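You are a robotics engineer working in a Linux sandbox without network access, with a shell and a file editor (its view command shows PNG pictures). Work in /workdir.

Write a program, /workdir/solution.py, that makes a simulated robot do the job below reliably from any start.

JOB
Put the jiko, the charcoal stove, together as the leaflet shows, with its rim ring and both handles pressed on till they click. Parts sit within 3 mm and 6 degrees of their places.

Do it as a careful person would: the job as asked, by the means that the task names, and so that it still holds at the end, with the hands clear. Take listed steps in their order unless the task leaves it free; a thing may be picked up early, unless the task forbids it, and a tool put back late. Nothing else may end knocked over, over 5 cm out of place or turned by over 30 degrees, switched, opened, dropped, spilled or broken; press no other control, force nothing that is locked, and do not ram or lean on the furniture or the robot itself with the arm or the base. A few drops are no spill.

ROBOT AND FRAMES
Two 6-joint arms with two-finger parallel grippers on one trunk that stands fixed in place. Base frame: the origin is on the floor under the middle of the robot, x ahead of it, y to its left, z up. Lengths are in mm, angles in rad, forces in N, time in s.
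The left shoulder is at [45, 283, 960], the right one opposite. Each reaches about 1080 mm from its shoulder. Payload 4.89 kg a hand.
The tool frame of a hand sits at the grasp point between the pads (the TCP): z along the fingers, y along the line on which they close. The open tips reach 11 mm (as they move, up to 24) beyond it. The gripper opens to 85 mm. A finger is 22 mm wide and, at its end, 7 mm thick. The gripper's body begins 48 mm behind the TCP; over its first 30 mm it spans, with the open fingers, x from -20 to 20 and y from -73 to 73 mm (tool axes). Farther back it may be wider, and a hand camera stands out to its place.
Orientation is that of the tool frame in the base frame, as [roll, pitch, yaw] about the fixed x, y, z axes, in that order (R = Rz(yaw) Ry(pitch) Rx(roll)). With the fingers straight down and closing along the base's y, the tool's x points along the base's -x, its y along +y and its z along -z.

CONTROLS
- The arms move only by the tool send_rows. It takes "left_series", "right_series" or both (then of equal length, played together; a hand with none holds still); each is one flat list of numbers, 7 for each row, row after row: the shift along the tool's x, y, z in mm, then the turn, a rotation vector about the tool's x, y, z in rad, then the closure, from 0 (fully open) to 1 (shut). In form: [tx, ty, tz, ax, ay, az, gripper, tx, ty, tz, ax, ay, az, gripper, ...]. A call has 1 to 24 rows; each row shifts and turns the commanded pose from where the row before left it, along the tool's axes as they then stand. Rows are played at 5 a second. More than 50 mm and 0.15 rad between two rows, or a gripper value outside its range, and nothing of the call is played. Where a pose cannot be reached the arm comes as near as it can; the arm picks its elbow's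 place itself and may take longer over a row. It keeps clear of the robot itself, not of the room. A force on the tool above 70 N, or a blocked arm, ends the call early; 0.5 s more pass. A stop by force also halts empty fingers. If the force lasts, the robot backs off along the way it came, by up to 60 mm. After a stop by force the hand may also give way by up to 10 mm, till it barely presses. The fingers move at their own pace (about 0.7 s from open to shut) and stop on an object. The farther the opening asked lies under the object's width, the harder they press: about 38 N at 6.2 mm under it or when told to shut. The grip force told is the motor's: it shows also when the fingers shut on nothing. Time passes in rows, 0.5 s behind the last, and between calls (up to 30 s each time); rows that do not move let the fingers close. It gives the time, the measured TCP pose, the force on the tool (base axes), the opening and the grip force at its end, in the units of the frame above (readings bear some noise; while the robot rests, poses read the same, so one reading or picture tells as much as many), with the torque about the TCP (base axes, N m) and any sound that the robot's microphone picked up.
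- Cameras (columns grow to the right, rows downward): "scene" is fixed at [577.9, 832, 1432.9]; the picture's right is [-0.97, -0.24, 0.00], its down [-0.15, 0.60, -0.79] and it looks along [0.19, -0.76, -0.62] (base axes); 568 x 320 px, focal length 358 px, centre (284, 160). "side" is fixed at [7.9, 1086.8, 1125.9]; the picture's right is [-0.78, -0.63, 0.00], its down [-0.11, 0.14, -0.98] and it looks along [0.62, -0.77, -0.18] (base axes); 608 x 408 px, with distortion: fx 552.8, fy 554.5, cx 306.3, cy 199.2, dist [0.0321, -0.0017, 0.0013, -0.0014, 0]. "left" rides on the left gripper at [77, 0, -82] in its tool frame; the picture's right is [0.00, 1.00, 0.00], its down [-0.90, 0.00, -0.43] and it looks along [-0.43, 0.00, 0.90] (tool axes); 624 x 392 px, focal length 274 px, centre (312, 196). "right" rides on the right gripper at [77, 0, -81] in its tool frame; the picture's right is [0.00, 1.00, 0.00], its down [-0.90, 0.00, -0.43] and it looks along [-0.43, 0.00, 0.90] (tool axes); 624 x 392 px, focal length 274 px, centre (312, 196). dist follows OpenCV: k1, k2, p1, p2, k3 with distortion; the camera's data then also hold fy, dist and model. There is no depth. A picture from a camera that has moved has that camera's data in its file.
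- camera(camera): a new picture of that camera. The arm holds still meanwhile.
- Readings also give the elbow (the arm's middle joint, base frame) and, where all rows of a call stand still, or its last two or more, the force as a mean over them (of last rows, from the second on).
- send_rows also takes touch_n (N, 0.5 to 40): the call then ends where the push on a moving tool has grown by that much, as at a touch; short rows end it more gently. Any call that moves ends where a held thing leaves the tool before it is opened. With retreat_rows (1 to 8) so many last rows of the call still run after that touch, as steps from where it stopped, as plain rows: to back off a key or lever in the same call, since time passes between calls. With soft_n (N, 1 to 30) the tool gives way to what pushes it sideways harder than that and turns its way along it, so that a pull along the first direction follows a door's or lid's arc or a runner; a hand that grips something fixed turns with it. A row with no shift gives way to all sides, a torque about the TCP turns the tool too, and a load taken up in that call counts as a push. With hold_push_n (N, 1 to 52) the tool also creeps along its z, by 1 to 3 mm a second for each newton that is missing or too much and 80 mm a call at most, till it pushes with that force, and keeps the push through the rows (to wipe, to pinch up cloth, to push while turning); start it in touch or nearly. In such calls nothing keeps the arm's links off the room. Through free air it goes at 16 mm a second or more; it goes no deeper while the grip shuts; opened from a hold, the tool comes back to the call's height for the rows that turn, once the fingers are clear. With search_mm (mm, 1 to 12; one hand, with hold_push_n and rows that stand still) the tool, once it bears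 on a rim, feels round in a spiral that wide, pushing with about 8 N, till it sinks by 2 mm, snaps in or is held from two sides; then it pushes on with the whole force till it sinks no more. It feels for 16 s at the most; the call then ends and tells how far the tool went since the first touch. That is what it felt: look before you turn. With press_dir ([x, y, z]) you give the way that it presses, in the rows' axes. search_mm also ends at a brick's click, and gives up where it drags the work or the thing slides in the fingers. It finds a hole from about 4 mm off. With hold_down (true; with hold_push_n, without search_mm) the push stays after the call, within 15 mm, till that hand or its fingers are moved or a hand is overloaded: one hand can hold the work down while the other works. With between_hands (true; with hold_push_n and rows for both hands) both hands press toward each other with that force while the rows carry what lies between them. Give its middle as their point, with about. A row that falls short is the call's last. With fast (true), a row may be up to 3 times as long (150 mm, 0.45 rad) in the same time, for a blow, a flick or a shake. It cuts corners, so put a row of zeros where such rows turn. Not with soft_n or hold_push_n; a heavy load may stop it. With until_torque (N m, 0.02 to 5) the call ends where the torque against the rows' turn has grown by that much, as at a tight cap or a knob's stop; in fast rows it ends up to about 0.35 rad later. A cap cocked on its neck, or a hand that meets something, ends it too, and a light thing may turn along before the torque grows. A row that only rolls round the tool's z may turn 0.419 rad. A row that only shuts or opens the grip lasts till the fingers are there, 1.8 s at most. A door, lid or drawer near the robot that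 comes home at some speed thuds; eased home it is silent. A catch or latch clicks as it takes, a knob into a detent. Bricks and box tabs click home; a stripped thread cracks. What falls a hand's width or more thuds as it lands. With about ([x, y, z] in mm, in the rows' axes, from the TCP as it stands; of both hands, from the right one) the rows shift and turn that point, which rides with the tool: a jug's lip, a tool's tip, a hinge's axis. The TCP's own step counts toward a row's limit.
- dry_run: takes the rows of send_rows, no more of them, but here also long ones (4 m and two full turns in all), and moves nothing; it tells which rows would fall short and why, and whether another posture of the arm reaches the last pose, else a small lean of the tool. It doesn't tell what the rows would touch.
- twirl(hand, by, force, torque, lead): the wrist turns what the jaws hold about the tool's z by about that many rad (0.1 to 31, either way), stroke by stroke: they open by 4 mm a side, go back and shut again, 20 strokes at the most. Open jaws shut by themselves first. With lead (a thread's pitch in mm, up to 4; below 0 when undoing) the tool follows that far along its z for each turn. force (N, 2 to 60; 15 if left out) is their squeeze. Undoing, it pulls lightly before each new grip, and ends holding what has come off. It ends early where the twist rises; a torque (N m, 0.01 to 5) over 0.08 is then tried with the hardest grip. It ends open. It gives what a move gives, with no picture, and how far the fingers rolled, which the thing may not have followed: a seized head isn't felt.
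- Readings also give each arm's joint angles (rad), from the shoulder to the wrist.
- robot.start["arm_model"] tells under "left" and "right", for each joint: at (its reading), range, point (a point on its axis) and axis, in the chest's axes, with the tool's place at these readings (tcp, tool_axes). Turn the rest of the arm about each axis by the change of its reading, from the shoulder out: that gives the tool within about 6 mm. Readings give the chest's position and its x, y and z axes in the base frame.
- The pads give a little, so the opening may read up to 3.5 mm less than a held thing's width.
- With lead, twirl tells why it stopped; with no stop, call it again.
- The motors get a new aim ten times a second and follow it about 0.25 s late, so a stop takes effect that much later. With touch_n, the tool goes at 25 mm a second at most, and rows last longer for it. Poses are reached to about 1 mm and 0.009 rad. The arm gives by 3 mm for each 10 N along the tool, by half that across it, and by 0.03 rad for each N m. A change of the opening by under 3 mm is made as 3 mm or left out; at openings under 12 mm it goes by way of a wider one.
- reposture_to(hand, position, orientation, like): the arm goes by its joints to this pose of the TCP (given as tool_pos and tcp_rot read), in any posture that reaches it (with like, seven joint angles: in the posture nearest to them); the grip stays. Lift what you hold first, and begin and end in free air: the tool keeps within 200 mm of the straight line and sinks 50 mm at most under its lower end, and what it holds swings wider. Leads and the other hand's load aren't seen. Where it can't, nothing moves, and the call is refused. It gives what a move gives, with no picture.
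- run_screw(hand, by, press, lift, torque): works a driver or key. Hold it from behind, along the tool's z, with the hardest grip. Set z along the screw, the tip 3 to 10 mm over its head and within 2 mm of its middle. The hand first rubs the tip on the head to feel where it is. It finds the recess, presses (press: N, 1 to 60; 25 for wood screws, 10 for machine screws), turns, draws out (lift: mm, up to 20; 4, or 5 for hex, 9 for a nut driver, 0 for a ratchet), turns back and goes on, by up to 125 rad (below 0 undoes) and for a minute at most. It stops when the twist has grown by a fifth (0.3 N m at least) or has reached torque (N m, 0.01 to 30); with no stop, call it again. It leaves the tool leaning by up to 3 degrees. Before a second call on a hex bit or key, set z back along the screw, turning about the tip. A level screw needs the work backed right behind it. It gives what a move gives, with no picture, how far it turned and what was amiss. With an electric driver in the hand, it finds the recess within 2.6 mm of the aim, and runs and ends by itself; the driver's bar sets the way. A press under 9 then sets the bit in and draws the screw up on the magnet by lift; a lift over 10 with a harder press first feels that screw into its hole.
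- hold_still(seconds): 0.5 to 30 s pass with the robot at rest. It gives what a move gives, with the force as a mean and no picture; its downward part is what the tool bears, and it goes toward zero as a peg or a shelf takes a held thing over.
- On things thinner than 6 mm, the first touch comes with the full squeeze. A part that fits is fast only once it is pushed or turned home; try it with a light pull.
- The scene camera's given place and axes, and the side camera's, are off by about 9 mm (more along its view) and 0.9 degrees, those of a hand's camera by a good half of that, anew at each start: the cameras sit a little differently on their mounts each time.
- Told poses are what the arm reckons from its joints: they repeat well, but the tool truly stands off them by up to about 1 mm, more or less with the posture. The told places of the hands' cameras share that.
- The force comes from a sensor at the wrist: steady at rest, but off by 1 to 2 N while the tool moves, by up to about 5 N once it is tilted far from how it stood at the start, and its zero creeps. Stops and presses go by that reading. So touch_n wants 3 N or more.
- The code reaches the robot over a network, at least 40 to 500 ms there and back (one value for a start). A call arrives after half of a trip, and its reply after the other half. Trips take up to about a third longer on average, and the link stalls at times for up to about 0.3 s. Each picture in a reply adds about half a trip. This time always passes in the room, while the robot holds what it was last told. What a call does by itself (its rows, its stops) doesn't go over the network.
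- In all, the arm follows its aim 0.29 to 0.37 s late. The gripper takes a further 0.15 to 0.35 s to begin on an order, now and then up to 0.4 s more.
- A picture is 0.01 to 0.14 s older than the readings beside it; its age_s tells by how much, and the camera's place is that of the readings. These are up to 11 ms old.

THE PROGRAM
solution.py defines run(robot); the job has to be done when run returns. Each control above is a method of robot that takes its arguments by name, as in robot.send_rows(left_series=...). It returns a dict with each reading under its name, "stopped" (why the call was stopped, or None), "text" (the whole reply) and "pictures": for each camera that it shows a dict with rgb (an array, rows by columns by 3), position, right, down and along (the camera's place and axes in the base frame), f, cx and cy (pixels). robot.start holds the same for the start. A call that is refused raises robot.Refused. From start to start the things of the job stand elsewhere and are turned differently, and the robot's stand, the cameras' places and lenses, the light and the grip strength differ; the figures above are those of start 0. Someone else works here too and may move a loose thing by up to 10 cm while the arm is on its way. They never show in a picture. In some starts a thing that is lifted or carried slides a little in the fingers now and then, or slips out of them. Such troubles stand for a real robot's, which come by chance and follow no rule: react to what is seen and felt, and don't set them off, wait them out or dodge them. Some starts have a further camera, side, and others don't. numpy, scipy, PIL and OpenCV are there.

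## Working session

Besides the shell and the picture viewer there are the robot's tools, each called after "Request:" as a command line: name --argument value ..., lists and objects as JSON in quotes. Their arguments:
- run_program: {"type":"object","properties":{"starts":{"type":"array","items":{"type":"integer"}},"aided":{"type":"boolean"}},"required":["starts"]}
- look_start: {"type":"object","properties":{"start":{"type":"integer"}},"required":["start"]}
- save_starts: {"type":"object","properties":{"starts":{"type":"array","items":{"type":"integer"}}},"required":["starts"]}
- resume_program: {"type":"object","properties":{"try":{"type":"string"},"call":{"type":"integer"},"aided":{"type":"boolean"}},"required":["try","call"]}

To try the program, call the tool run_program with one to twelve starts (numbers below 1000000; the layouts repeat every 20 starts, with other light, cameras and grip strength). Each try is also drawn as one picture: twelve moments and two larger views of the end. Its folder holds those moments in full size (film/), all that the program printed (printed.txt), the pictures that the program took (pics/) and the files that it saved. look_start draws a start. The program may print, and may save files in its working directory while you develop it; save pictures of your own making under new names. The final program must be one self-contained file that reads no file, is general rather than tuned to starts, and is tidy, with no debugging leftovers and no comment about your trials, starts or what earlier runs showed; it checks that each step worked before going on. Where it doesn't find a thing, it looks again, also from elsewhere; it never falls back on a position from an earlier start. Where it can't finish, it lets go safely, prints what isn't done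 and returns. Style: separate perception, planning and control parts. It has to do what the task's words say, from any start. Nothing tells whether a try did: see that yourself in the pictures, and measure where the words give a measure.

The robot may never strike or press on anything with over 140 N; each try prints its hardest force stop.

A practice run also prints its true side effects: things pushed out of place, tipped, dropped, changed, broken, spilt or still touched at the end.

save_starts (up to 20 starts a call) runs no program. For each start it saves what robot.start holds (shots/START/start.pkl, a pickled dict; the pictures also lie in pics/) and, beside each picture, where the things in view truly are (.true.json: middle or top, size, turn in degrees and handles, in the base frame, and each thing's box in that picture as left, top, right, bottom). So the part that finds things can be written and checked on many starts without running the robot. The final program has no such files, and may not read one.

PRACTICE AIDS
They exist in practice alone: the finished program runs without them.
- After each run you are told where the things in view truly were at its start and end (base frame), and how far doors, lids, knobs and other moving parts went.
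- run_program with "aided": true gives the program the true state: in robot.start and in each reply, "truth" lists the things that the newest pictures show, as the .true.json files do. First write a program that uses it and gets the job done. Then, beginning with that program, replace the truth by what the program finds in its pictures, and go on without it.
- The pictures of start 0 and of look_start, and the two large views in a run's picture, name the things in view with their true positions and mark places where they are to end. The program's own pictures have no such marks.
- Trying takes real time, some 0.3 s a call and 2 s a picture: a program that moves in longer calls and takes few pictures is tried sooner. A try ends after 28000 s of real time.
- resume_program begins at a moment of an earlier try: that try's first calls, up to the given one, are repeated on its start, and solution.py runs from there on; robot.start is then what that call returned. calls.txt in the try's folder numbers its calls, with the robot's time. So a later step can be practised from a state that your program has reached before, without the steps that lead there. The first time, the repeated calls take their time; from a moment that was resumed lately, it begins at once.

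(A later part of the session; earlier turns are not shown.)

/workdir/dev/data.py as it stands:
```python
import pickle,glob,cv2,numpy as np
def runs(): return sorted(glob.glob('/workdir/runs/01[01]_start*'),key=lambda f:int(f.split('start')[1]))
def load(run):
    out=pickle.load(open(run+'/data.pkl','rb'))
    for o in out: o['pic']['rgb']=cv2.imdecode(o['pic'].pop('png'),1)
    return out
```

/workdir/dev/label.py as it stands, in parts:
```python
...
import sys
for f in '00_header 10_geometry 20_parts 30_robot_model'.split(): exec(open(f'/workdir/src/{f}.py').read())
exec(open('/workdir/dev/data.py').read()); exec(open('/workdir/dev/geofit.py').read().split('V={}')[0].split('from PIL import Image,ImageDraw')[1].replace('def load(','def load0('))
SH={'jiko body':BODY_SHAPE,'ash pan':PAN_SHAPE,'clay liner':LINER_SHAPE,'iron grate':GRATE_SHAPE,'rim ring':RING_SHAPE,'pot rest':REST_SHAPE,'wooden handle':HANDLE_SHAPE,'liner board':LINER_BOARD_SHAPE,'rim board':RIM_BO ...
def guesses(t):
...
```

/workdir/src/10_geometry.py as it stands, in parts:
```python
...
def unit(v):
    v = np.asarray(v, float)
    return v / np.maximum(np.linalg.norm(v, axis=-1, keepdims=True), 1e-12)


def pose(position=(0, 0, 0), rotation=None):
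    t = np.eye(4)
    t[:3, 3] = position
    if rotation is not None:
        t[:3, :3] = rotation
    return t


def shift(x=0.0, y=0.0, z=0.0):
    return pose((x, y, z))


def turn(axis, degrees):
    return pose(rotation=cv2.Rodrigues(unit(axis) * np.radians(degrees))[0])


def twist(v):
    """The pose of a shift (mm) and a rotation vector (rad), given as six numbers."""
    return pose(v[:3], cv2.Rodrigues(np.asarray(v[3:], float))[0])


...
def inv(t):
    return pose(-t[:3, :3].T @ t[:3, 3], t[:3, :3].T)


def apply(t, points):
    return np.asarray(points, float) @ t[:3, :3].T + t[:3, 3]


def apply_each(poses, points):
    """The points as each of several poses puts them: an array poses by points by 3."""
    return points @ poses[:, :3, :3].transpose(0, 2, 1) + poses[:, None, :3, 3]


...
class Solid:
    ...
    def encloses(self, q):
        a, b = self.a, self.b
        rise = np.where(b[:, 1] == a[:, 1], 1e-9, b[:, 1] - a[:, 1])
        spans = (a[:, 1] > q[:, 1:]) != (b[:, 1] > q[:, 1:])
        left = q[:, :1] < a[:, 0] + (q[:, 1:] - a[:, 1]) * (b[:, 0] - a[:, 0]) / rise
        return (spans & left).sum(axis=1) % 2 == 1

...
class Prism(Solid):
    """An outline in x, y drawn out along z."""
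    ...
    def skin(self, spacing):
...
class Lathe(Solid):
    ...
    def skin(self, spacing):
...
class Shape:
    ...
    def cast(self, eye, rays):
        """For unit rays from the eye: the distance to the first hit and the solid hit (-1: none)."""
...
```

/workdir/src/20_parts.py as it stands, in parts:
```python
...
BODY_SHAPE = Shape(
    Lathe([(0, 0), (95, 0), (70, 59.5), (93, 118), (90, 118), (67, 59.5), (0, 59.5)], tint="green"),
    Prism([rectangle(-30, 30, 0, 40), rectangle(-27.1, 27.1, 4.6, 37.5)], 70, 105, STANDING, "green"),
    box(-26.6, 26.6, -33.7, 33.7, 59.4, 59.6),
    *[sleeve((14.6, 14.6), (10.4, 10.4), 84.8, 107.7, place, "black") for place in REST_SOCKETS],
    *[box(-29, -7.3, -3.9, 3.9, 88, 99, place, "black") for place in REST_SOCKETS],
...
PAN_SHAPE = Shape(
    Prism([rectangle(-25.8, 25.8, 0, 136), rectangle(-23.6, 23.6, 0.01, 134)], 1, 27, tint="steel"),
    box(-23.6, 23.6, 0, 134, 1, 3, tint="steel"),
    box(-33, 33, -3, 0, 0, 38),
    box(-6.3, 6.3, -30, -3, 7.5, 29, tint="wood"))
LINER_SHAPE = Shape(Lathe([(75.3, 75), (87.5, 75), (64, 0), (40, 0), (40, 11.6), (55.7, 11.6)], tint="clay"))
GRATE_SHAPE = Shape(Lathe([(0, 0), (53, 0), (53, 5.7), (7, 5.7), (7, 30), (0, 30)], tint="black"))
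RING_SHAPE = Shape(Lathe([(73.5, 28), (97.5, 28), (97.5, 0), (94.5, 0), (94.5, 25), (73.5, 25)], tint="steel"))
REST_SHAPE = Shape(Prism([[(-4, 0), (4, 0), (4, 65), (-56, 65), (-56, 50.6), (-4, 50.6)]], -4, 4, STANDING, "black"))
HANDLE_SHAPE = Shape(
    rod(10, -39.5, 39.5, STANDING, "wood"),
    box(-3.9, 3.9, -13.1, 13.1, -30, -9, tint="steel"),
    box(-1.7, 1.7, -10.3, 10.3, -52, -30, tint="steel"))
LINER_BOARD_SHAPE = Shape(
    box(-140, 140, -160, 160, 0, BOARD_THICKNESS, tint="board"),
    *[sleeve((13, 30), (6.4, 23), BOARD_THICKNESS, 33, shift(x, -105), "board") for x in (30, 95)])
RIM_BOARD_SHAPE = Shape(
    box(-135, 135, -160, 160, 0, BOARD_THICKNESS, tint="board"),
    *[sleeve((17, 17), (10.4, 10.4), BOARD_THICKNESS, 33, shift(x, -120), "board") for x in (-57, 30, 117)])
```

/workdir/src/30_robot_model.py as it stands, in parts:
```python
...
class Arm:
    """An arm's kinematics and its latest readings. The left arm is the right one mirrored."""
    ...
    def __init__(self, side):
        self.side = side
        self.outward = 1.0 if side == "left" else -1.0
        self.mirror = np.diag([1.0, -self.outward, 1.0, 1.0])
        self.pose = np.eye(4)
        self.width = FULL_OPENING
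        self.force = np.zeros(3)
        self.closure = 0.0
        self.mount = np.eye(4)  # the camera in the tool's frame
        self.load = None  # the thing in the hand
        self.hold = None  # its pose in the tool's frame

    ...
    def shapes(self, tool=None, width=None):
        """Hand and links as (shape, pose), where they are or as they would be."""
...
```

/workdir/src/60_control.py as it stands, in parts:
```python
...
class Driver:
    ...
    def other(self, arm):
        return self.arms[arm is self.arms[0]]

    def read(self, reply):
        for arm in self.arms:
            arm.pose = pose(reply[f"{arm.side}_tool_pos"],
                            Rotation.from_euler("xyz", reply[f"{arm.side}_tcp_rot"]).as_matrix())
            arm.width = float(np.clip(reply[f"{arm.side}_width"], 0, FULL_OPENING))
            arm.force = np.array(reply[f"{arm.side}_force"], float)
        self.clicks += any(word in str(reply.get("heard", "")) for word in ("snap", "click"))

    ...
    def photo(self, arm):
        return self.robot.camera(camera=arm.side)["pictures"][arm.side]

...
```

View /workdir/m.png

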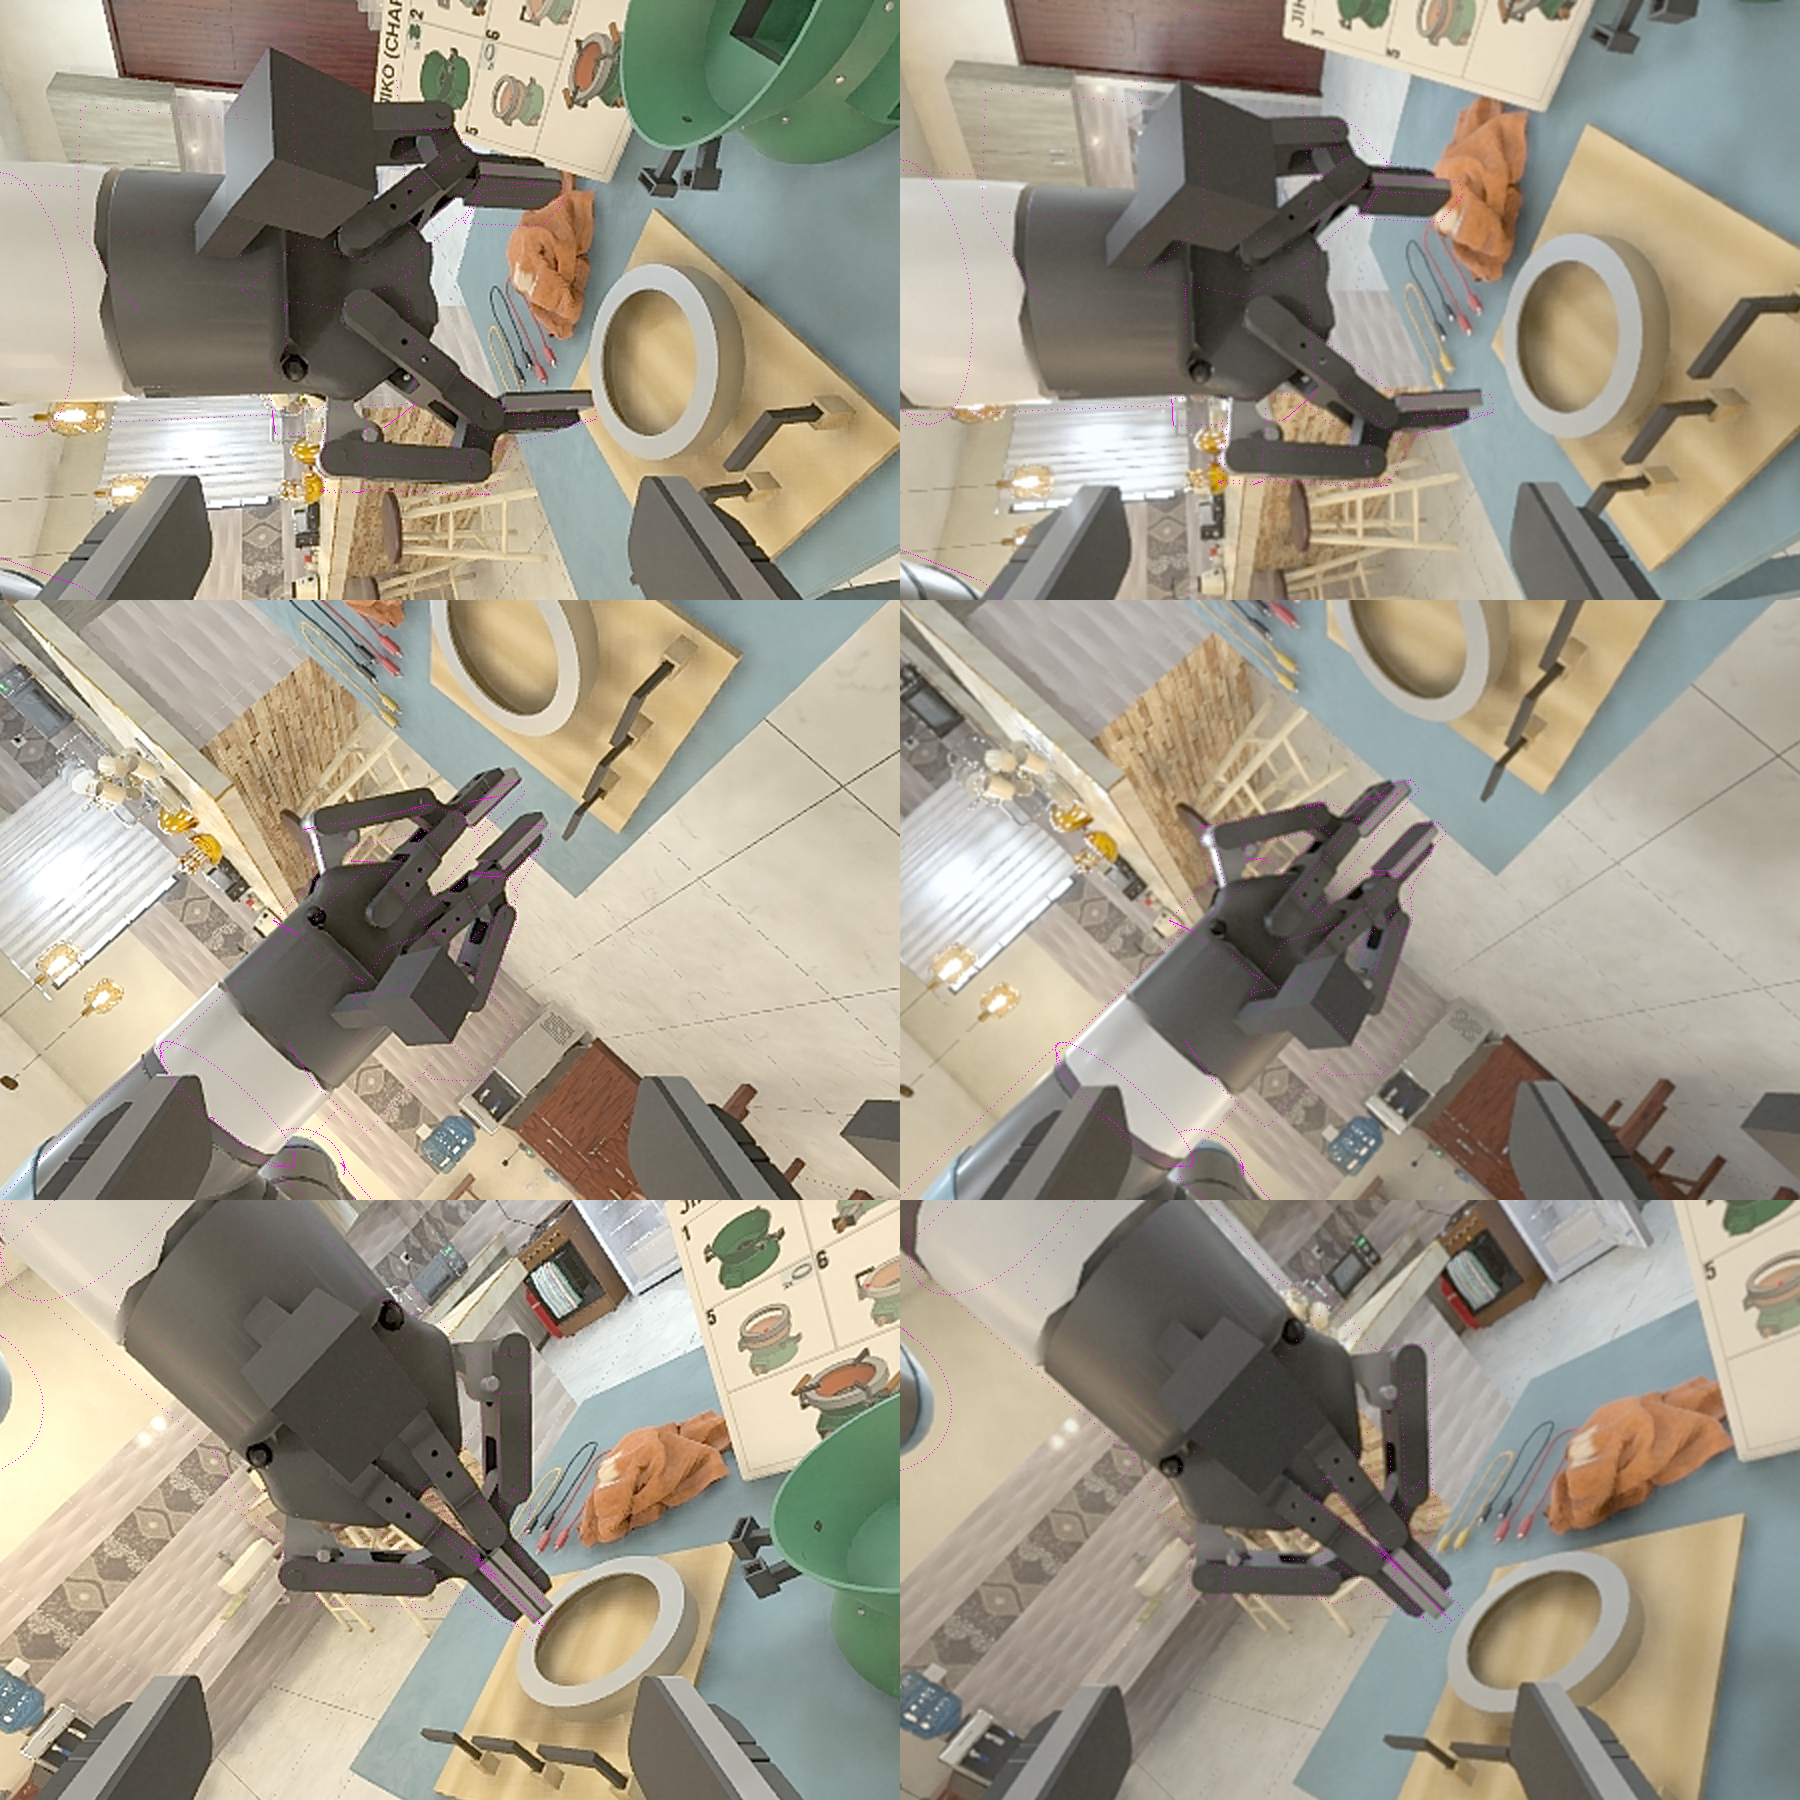

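```bash
cd /workdir && cat >> src/20_parts.py <<'E'
class Kind:
    """What is known of a sort of thing.

    resting: the ways it can lie, each a pose over the surface that bears it;
    turns: changes of pose after which it looks much the same;
    is_round: whether turning it about its z changes nothing.
    """

    def __init__(self, name, shape, resting, turns=(), is_round=False):
        self.name, self.shape, self.is_round = name, shape, is_round
        self.resting = [shift(z=-apply(way, shape.skin(4)[0])[:, 2].min()) @ way for way in resting]
        self.turns = list(turns)


class Thing:
    """One thing of some kind, where it is believed to be."""

    def __init__(self, kind, place):
        self.kind, self.pose = kind, place
        self.seat = None  # its place in the body's frame, once it is there

    @property
    def middle(self):
        return apply(self.pose, self.kind.shape.middle)

    def points(self, count=40):
        points = self.kind.shape.skin(self.kind.shape.radius / 9)[0]
        return apply(self.pose, points[::max(1, len(points) // count)])


def about(point, rotation):
    return pose(point) @ rotation @ pose(-np.asarray(point, float))


UPRIGHT, OVER = np.eye(4), turn(X, 180)
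BODY = Kind("body", BODY_SHAPE, [UPRIGHT], [turn(Z, a) for a in range(10, 360, 10)])
PAN = Kind("ash pan", PAN_SHAPE, [turn(Y, a) for a in (0, 90, 180, 270)],
           [about((0, 68, 14), t) for t in (turn(Z, 180), turn(Y, 90), turn(Y, 180), turn(Y, 270))])
LINER = Kind("clay liner", LINER_SHAPE, [UPRIGHT, OVER, turn(X, 72.5)], is_round=True)
GRATE = Kind("grate", GRATE_SHAPE, [UPRIGHT, turn(X, 152)], [about((0, 0, 3), OVER)], is_round=True)
RING = Kind("rim ring", RING_SHAPE, [UPRIGHT, OVER], [about((0, 0, 14), OVER)], is_round=True)
REST = Kind("pot rest", REST_SHAPE, [UPRIGHT, turn(X, 90), turn(X, -90)],
            [about((-26, 0, 58), turn(Z, 180)), about((0, 0, 58), turn((1, 0, 1), 180))])
HANDLE = Kind("handle", HANDLE_SHAPE, [turn(Y, a) for a in (0, 50, 81)], [turn(Y, a) for a in range(15, 360, 15)])
BOARDS = [Kind(name, shape, [UPRIGHT], [turn(Z, a) for a in (90, 180, 270)])
          for name, shape in (("liner board", LINER_BOARD_SHAPE), ("rim board", RIM_BOARD_SHAPE))]


E
cat > src/40_perception.py <<'E'
# =====================================================================================
# Perception: colours, searching for a thing, fitting its edges
# =====================================================================================

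# Mean and spread of each material's redness, blueness and brightness, relative to the table top.
TINTS = {"table": ((0.0, 0.01, 0.0), (0.03, 0.035, 0.25)),
         "board": ((0.173, -0.46, 0.15), (0.025, 0.06, 0.3)),
         "wood": ((0.307, -0.55, -0.15), (0.032, 0.13, 0.3)),
         "clay": ((0.6, -0.49, -0.35), (0.06, 0.09, 0.33)),
         "green": ((-0.55, -0.42, -0.62), (0.14, 0.08, 0.27)),
         "steel": ((0.18, -0.09, 0.15), (0.025, 0.08, 0.35)),
         "black": ((0.2, -0.17, -1.0), (0.06, 0.09, 0.33))}
ANY_TINT, OUTSIDE = -1, -2


def tint_numbers(shape):
    """The tint of each solid of a shape, then OUTSIDE (for a ray that hits none)."""
    return np.array([list(TINTS).index(s.tint) if s.tint else ANY_TINT for s in shape.solids] + [OUTSIDE])


def unblocked(blockers, eye, points, slack=3.0):
    """Which points can be seen from the eye past the blockers, each a (shape, pose)."""
    reach = np.linalg.norm(points - eye, axis=1)
    rays = (points - eye) / reach[:, None]
    free = np.ones(len(points), bool)
    for shape, place in blockers:
        free &= shape.cast(apply(inv(place), eye), rays @ place[:3, :3])[0] > reach - slack
    return free


class Picture:
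    """A picture from a hand's camera, with where the robot stood when it was taken."""

    def __init__(self, photo, arm, arms):
        self.arm, self.tool, self.opening = arm, arm.pose, arm.width
        self.focal, self.centre = photo["f"], np.array([photo["cx"], photo["cy"]]) - 0.5
        self.rgb = np.ascontiguousarray(photo["rgb"], np.uint8)
        if photo.get("dist") is not None:
            lens = [np.array([[self.focal, 0, self.centre[0]], [0, fy, self.centre[1]], [0, 0, 1]])
                    for fy in (photo.get("fy", self.focal), self.focal)]
            self.rgb = cv2.undistort(self.rgb, lens[0], np.array(photo["dist"], float), None, lens[1])
        self.size = np.array(self.rgb.shape[1::-1])
        self.robot = [placed for other in arms for placed in other.shapes()]
        self.nudge = np.eye(4)  # how far the camera truly was from where the arm reckoned

    @property
    def camera(self):
        return self.tool @ self.arm.mount @ self.nudge

    @functools.cached_property
    def shades(self):
        return np.sqrt(self.rgb.astype(np.float32) + 4) * 16

    @functools.cached_property
    def tints(self):
        """For each tint and pixel, the chance (0 to 255) that the pixel shows it."""
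        red, green, blue = np.log((cv2.GaussianBlur(self.rgb.astype(np.float32), (3, 3), 0.6) + 6)
                                  / np.float32(self.arm.table_colour + 6)).transpose(2, 0, 1)
        features = red - green + (blue - green) / 2, blue - green, (red + green + blue) / 3
        odds = np.array([1 / np.square(np.square(1 + sum(((f - m) / s) ** 2 for f, m, s in zip(features, mean, spread)) / 5))
                         / float(np.prod(spread)) for mean, spread in TINTS.values()])
        return (255 * odds / (odds.sum(axis=0) + 0.1)).astype(np.uint8)

    def project(self, points):
        """The pixels of points, and which of the points are in view."""
        q = apply(inv(self.camera), points)
        pixels = q[..., :2] / np.maximum(q[..., 2:], 1) * self.focal + self.centre
        return pixels, (q[..., 2] > 20) & (pixels > 3).all(axis=-1) & (pixels < self.size - 4).all(axis=-1)

    def indices(self, pixels):
        u, v = np.moveaxis(np.clip(pixels + 0.5, 0, self.size - 1).astype(int), -1, 0)
        return v, u

    def chance(self, tint, pixels):
        return self.tints[(tint, *self.indices(pixels))] / 255

    def cover(self, shapes):
        """A mask of the pixels that the shapes cover, with a small margin."""
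        v, u = np.mgrid[1.5:self.size[1]:4, 1.5:self.size[0]:4]
        rays = np.stack([u - self.centre[0], v - self.centre[1], np.full_like(u, self.focal)], axis=-1).reshape(-1, 3)
        covered = ~unblocked(shapes, self.camera[:3, 3], apply(self.camera, rays * 4)).reshape(u.shape)
        return cv2.dilate(cv2.resize(covered.astype(np.uint8), tuple(self.size)), np.ones((5, 5))) > 0


def table_colour(pictures, table):
    """The colour of the blue-green table top in these pictures."""
    ground = np.array(list(itertools.product(range(550, 1000, 8), range(-650, 650, 8), [table])), float)
    colours = []
    for picture in pictures:
        pixels, seen = picture.project(ground)
        colours.append(cv2.blur(picture.rgb, (5, 5))[picture.indices(pixels[seen])])
    colours = np.concatenate(colours).astype(float)
    red, green, blue = colours.T
    blueness = np.where((blue > 0.8 * green) & (green > 35), (blue + green) / (2 * red + 1), 0)
    return np.median(colours[blueness > np.percentile(blueness, 95) - 0.14], axis=0)


class Outline:
    """The edges of a thing that a picture should show, matched to the edges that it does show."""

    def __init__(self, picture, thing, others):
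        shape = thing.kind.shape
        eye = apply(inv(thing.pose), picture.camera[:3, 3])
        points, tangents = shape.edges(eye, np.clip(np.linalg.norm(eye - shape.middle) * 4 / picture.focal, 1.6, 7))
        keep = picture.project(apply(thing.pose, points))[1]
        keep &= np.linalg.norm(np.cross(unit(points - eye), tangents), axis=1) > 0.2
        keep[keep] = unblocked([(shape, np.eye(4))], eye, points[keep], 0.5)
        points, tangents = points[keep], tangents[keep]
        aside = unit(np.cross(points - eye, tangents)) * np.linalg.norm(points - eye, axis=1)[:, None] / picture.focal
        blockers = picture.robot + [(other.kind.shape, other.pose) for other in others if other is not thing]
        keep = unblocked(blockers, picture.camera[:3, 3], apply(thing.pose, np.concatenate(
            [points - 2 * aside, points + 2 * aside]))).reshape(2, -1).all(axis=0)
        self.picture, self.thing, self.points, self.tangents = picture, thing, points[keep], tangents[keep]
        self.sides = [tint_numbers(shape)[shape.cast(eye, unit(self.points + way * aside[keep] - eye))[1]] for way in (-1.2, 1.2)]
        self.is_crease = self.sides[0] == self.sides[1]

    def match(self, reach):
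        """Per edge point: pixels to the matching edge, trust in it, and how the pixel moves with thing and camera."""
        picture = self.picture
        relative = inv(picture.camera) @ self.thing.pose
        q = apply(relative, self.points)
        normals = unit(np.cross(q, self.tangents @ relative[:3, :3].T)[:, :2])
        steps = np.arange(-reach - 2, reach + 2.01, 0.5)
        lines = (q[:, :2] / q[:, 2:] * picture.focal + picture.centre)[:, None] + steps[:, None] * normals[:, None]
        along = normals[:, None, ::-1] * [1, -1]
        profile = sum(cv2.remap(picture.shades, np.float32(lines + k * along), None, cv2.INTER_CUBIC,
                                borderMode=cv2.BORDER_REPLICATE) for k in (-1.5, 0, 1.5)) / 3
        slope = np.linalg.norm(profile[:, 4:-2] - profile[:, 2:-4], axis=2)
        before, strength, after = slope[:, :-2], slope[:, 1:-1], slope[:, 2:]
        agreement = 1.0
        for own, facing, pixels in ((*self.sides, lines[:, :-8]), (*self.sides[::-1], lines[:, 8:])):
            tint = np.where(own == OUTSIDE, facing, own)[:, None]
            chance = picture.chance(np.maximum(tint, 0), pixels)
            agreement = agreement * np.where(tint < 0, 0.7, np.where(own[:, None] == OUTSIDE, 1 - chance, chance))
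        score = np.minimum(strength, 28) * (0.25 + agreement) * np.exp(-(steps[4:-4] / reach) ** 2)
        score *= (strength > before) & (strength >= after)
        best = np.arange(len(q)), score.argmax(axis=1)
        a, b, c = before[best], strength[best], after[best]
        offset = steps[4:-4][best[1]] + np.clip(0.25 * (a - c) / np.minimum(a - 2 * b + c, -1e-6), -0.25, 0.25)
        trust = np.clip((b - 4) / 12, 0, 1) * (0.4 + 0.6 * agreement[best]) * (score[best] > 0)
        pull = np.column_stack([normals, -(normals * q[:, :2]).sum(axis=1) / q[:, 2]]) * picture.focal / q[:, 2:]
        local = pull @ relative[:3, :3]
        return (offset, trust, np.hstack([local, np.cross(self.points - self.thing.kind.shape.middle, local)]),
                -np.hstack([pull, np.cross(q, pull)]))


def spread(mm, degrees):
    """Standard deviations of a pose; each argument is one number or one for each axis."""
    return np.r_[np.broadcast_to(mm, 3), np.radians(np.broadcast_to(degrees, 3))]


def fit(doubts, pictures, others, reaches=(6, 4, 2.5, 2, 1.5), shake=None, mounts=(), fingers=()):
    """Moves things till their edges lie on those in the pictures.

    doubts: for each thing to move, the spread of its present pose; others: things that may hide them;
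    shake: for some pictures, the spread of the camera's pose, if it is less sure than usual;
    mounts: arms whose cameras' mounts are fitted too; fingers: outlines of their own finger pads.
    """
    spreads = {**doubts, **{p: spread(0.5, 0.08) for p in pictures}, **(shake or {}), **{a: spread(5, 0.6) for a in mounts}}
    slots = {item: np.arange(6 * i, 6 * i + 6) for i, item in enumerate(spreads)}
    stiffness = np.concatenate(list(spreads.values())) ** -2.0
    moved = np.zeros(len(stiffness))
    for picture in pictures:
        picture.nudge = np.eye(4)
    for number, reach in enumerate(reaches):
        if number % 2 == 0:
            outlines = [Outline(picture, thing, [*others, *doubts]) for picture in pictures for thing in doubts]
        terms = []
        for outline in (o for o in [*outlines, *fingers] if len(o.points) > 3):
            offset, trust, by_thing, by_camera = outline.match(reach)
            items = [(outline.thing, by_thing), (outline.picture, by_camera), (outline.picture.arm, by_camera)]
            items = [(slots[item], rate) for item, rate in items if item in slots]
            terms.append((offset, trust * np.where(outline.is_crease, 0.5, 1),
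                          np.concatenate([s for s, _ in items]), np.hstack([rate for _, rate in items])))
        step = np.zeros(len(moved))
        for scale in reach * np.array([1, 0.7, 0.5, 0.4, 0.35, 0.35]):
            matrix, vector = np.diag(stiffness), -stiffness * moved
            for offset, trust, slot, rate in terms:
                weighted = rate.T * (2 * trust / (1 + ((offset - rate @ step[slot]) / scale) ** 2) ** 2)
                matrix[np.ix_(slot, slot)] += weighted @ rate
                vector[slot] += weighted @ offset
            step = np.linalg.solve(matrix, vector)
        moved += step
        for thing in doubts:
            thing.pose = thing.pose @ about(thing.kind.shape.middle, twist(step[slots[thing]]))
        for picture in pictures:
            picture.nudge = picture.nudge @ twist(step[slots[picture]])
        for arm in mounts:
            arm.mount = arm.mount @ twist(step[slots[arm]])


def likeness(thing, pictures, others):
    """How well the pictures show the thing where it is believed to be: 0 (not at all) to 1."""
    shape = thing.kind.shape
    points, normals, which = shape.skin(shape.radius / 14)
    tints = tint_numbers(shape)[which]
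    points, normals = apply(thing.pose, points), normals @ thing.pose[:3, :3].T
    blockers = [(other.kind.shape, other.pose) for other in others if other is not thing]
    edges, colours, weights = [], [], []
    for picture in pictures:
        outline = Outline(picture, thing, others)
        if len(outline.points) > 3:
            offset, trust = outline.match(2.5)[:2]
            edges.append(((np.abs(offset) < 1) & (trust > 0.1))[~outline.is_crease])
        eye = picture.camera[:3, 3]
        pixels, seen = picture.project(points)
        facing = (unit(eye - points) * normals).sum(axis=1)
        seen &= (facing > 0.1) & (tints >= 0)
        seen[seen] = unblocked([(shape, thing.pose), *blockers, *picture.robot], eye, points[seen], 1.0)
        colours.append(picture.chance(tints[seen], pixels[seen]))
        weights.append(facing[seen])
    edges, colours, weights = (np.concatenate([[], *parts]) for parts in (edges, colours, weights))
    return edges.sum() / (len(edges) + 4), colours @ weights / (weights.sum() + 1)


class Search:
    """Finds things by their colours in several pictures, passing over what is known to be there."""

    def __init__(self, pictures, known, table):
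        self.pictures, self.known, self.table = pictures, list(known), table
        self.open = [~picture.cover(picture.robot) for picture in pictures]
        self.dice = np.random.default_rng(0)

    def pass_over(self, things):
        for mask, picture in zip(self.open, self.pictures):
            mask &= ~picture.cover([(thing.kind.shape, thing.pose) for thing in things])

    def evidence(self, tint, points):
        """For each picture: what it says for (+1) or against (-1) the points having the tint."""
        for mask, picture in zip(self.open, self.pictures):
            pixels, seen = picture.project(points)
            where = picture.indices(pixels)
            yield picture, np.where(seen & mask[where], picture.tints[(tint, *where)] / 127.5 - 1, 0)

    def top_view(self, tint, grid, height):
        said = np.array([e for _, e in self.evidence(tint, np.insert(grid, 2, height, axis=-1))])
        return (said.sum(axis=0) / (np.abs(said).astype(bool).sum(axis=0) + 0.5)).astype(np.float32)

    @staticmethod
    def probes(shape, count, way=None):
        """Points just under the surface (if a way of lying is given, not its underside), normals and tints."""
        points, normals, which = shape.skin(shape.radius / 14)
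        usable = tint_numbers(shape)[which] >= 0
        if way is not None:
            usable &= normals @ way[2, :3] > -0.3
        chosen = np.random.default_rng(0).permutation(np.flatnonzero(usable))[:count]
        return points[chosen] - 1.2 * normals[chosen], normals[chosen], tint_numbers(shape)[which[chosen]]

    def sweep(self, kind, area, floors, count):
        """The likeliest poses of the kind lying on one of the floors, its middle inside the area (a polygon)."""
        cell = float(np.clip(kind.shape.radius / 14, 3, 7))
        rim = int(kind.shape.radius / cell) + 2
        xs, ys = (np.arange(low - rim * cell, high + rim * cell, cell) for low, high in zip(area.min(axis=0), area.max(axis=0)))
        grid = np.stack(np.meshgrid(xs, ys, indexing="ij"), axis=-1)
        inner = grid[rim:-rim, rim:-rim]
        view = functools.cache(lambda tint, level: self.top_view(tint, grid, self.table + level * 2 * cell))
        best, choice, ways = np.full(inner.shape[:2], -np.inf), np.zeros(inner.shape[:2], int), []
        for way, floor in itertools.product(kind.resting, floors):
            points, _, tints = self.probes(kind.shape, 70, way)
            for yaw in ([0] if kind.is_round and abs(way[2, 2]) > 0.99 else range(0, 360, 12)):
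                place = turn(Z, yaw) @ way
                ways.append(shift(*-apply(place, kind.shape.middle)[:2], floor) @ place)
                total = np.zeros(best.shape, np.float32)
                for (x, y, z), tint in zip(apply(ways[-1], points), tints):
                    i, j = rim + round(x / cell), rim + round(y / cell)
                    total += view(tint, round((z - self.table) / (2 * cell)))[i:i + len(best), j:j + best.shape[1]]
                choice[total > best] = len(ways) - 1
                best = np.maximum(best, total)
        best[~Prism([area], 0, 1).encloses(inner.reshape(-1, 2)).reshape(best.shape)] = -np.inf
        for _ in range(count):
            peak = np.unravel_index(best.argmax(), best.shape)
            if best[peak] < -0.45 * len(points):
                return
            yield shift(*inner[peak]) @ ways[choice[peak]]
            best[np.linalg.norm(inner - inner[peak], axis=-1) < 0.6 * kind.shape.radius] = -np.inf

    def polish(self, kind, place, doubt, turns=True):
        """The pose near this one whose colours fit best, found by varying the best tries again and again."""
        points, normals, tints = self.probes(kind.shape, 150)
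        centred_on = pose(kind.shape.middle)

        def merit(poses):
            p, n = apply_each(poses, points), normals @ poses[:, :3, :3].transpose(0, 2, 1)
            total = -np.maximum(self.table - 2 - p[..., 2].min(axis=1), 0) * len(self.pictures)
            for picture, said in self.evidence(tints, p):
                total += (said * np.maximum((unit(picture.camera[:3, 3] - p) * n).sum(axis=2), 0)).sum(axis=1)
            return total

        variants = np.array([np.eye(4), *(kind.turns if turns else [])])
        parents = place @ variants
        for generation in range(10):
            count = 200
            steps = self.dice.normal(size=(count, 6)) * doubt * self.dice.uniform(0.1, 1, (count, 1)) * 0.85 ** generation
            changes = np.tile(np.eye(4), (count, 1, 1))
            changes[:, :3, 3], changes[:, :3, :3] = steps[:, :3], Rotation.from_rotvec(steps[:, 3:]).as_matrix()
            children = parents[self.dice.integers(len(parents), size=count)] @ centred_on @ changes @ inv(centred_on)
            children = np.concatenate([parents, children, parents[0] @ variants])
            parents = children[np.argsort(-merit(children))[:12]]
        return parents[0]


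E
python3 - <<'E'
s=open('/workdir/src/30_robot_model.py').read()
s=s.replace("        self.load = None","        self.table_colour = None  # as this camera sees it\n        self.load = None")
open('/workdir/src/30_robot_model.py','w').write(s)
E
cat > dev/lib.py <<'E'
import pickle,sys,time,os
for f in '00_header 10_geometry 20_parts 30_robot_model 40_perception 50_planning'.split(): exec(open(f'/workdir/src/{f}.py').read())
exec(open('/workdir/dev/data.py').read())
from PIL import Image,ImageDraw
np.set_printoptions(precision=2,suppress=True,linewidth=200)
KINDS={'jiko body':BODY,'ash pan':PAN,'clay liner':LINER,'iron grate':GRATE,'rim ring':RING,'pot rest':REST,'wooden handle':HANDLE,'liner board':BOARDS[0],'rim board':BOARDS[1]}
MID={'jiko body':(0,6.9,59),'ash pan':(0,51.5,19),'wooden handle':(0,0,-21)}
def mid(n): return np.array(MID.get(n,KINDS[n].shape.middle))
def true_pose(t): return shift(*t['centre'])@turn(Z,t['yaw'])@shift(*-mid(t['name']))
def pictures(run):
    d=load(run); arms=[Arm('left'),Arm('right')]; P=[]
    for o in d:
        for a,(p,w,m) in zip(arms,o['arms']): a.pose,a.width,a.mount=p,w,m
        p=Picture(o['pic'],arms[o['side']=='right'],arms); p.name=o['name']; p.truth=o['truth']; P.append(p)
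    for a in arms: a.table_colour=table_colour([p for p in P if p.arm is a and p.name=='survey'],740)
    truth={(t['name'],tuple(t['centre'])):t for p in P for t in p.truth if t['name'] in KINDS}
    return arms,P,list(truth.values())
def overlay(p,things,S=2,crop=None,gamma=.75,robot=False):
    im=cv2.resize((255*(p.rgb/255)**gamma).astype(np.uint8),None,fx=S,fy=S,interpolation=cv2.INTER_CUBIC)
    allb=[(t.kind.shape,t.pose) for t in things]
    for sh,W in allb+(p.robot if robot else []):
        eye=p.camera[:3,3]; q=apply(W,sh.edges(apply(inv(W),eye),1.2)[0]); uv,ok=p.project(q)
        ok[ok]=unblocked(allb+p.robot,eye,q[ok],.6); uv=((uv[ok]+.5)*S).astype(int); im[uv[:,1],uv[:,0]]=(255,0,255)
    if crop is not None:
        c,(w,h)=crop; u,v=(p.project(np.array([c]))[0][0]*S).astype(int); u=int(np.clip(u-w//2,0,im.shape[1]-w)); v=int(np.clip(v-h//2,0,im.shape[0]-h)); im=im[v:v+h,u:u+w]
    return im
def sheet(ims,cols,out='/workdir/m.png',labels=None):
    h,w=ims[0].shape[:2]; M=Image.new('RGB',(w*cols,h*((len(ims)+cols-1)//cols))); D=ImageDraw.Draw(M)
    for i,im in enumerate(ims):
        M.paste(Image.fromarray(im),(i%cols*w,i//cols*h))
        if labels: D.text((i%cols*w+3,i//cols*h+3),labels[i],fill='yellow')
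    M.save(out)
PAL=np.array([(0,120,160),(230,220,60),(255,130,0),(220,0,0),(0,200,0),(255,255,255),(70,0,120)])
def tintmap(p): return (np.einsum('khw,kc->hwc',p.tints/255,PAL)).astype(np.uint8)
E
python3 - <<'E'
exec(open('/workdir/dev/lib.py').read())
ims=[]
for r in runs():
    arms,P,T=pictures(r); print(r[-8:],[a.table_colour for a in arms])
    if r[-3:] in('t10','112','107','109'): ims+=[tintmap(P[i]) for i in(0,1,10)]
sheet(ims,3)
E
```

```text
0_start2 [array([90., 99., 91.]), array([ 92., 110., 107.])]
_start10 [array([77., 92., 86.]), array([69., 90., 90.])]
_start13 [array([ 86., 102.,  96.]), array([82., 99., 93.])]
_start14 [array([81., 95., 91.]), array([78., 94., 95.])]
start103 [array([105., 126., 127.]), array([100., 120., 118.])]
start104 [array([ 98., 116., 109.]), array([103. , 122.5, 116. ])]
start105 [array([102., 125., 127.]), array([110., 133., 135.])]
start106 [array([ 98., 119., 118.]), array([105., 128., 130.])]
start107 [array([110., 126., 118.]), array([ 85., 100.,  95.])]
start108 [array([102., 122., 117.]), array([ 94., 114., 112.])]
start109 [array([79., 93., 87.]), array([ 93., 108., 106.])]
start112 [array([103., 126., 126.]), array([ 87., 100.,  92.])]
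start115 [array([ 85., 103., 102.]), array([ 80., 101., 102.])]
start116 [array([ 95., 112., 104.]), array([101., 125., 124.])]
start117 [array([100., 122., 121.]), array([82., 97., 96.])]
start119 [array([105., 128., 128.]), array([ 87., 109., 112.])]
```

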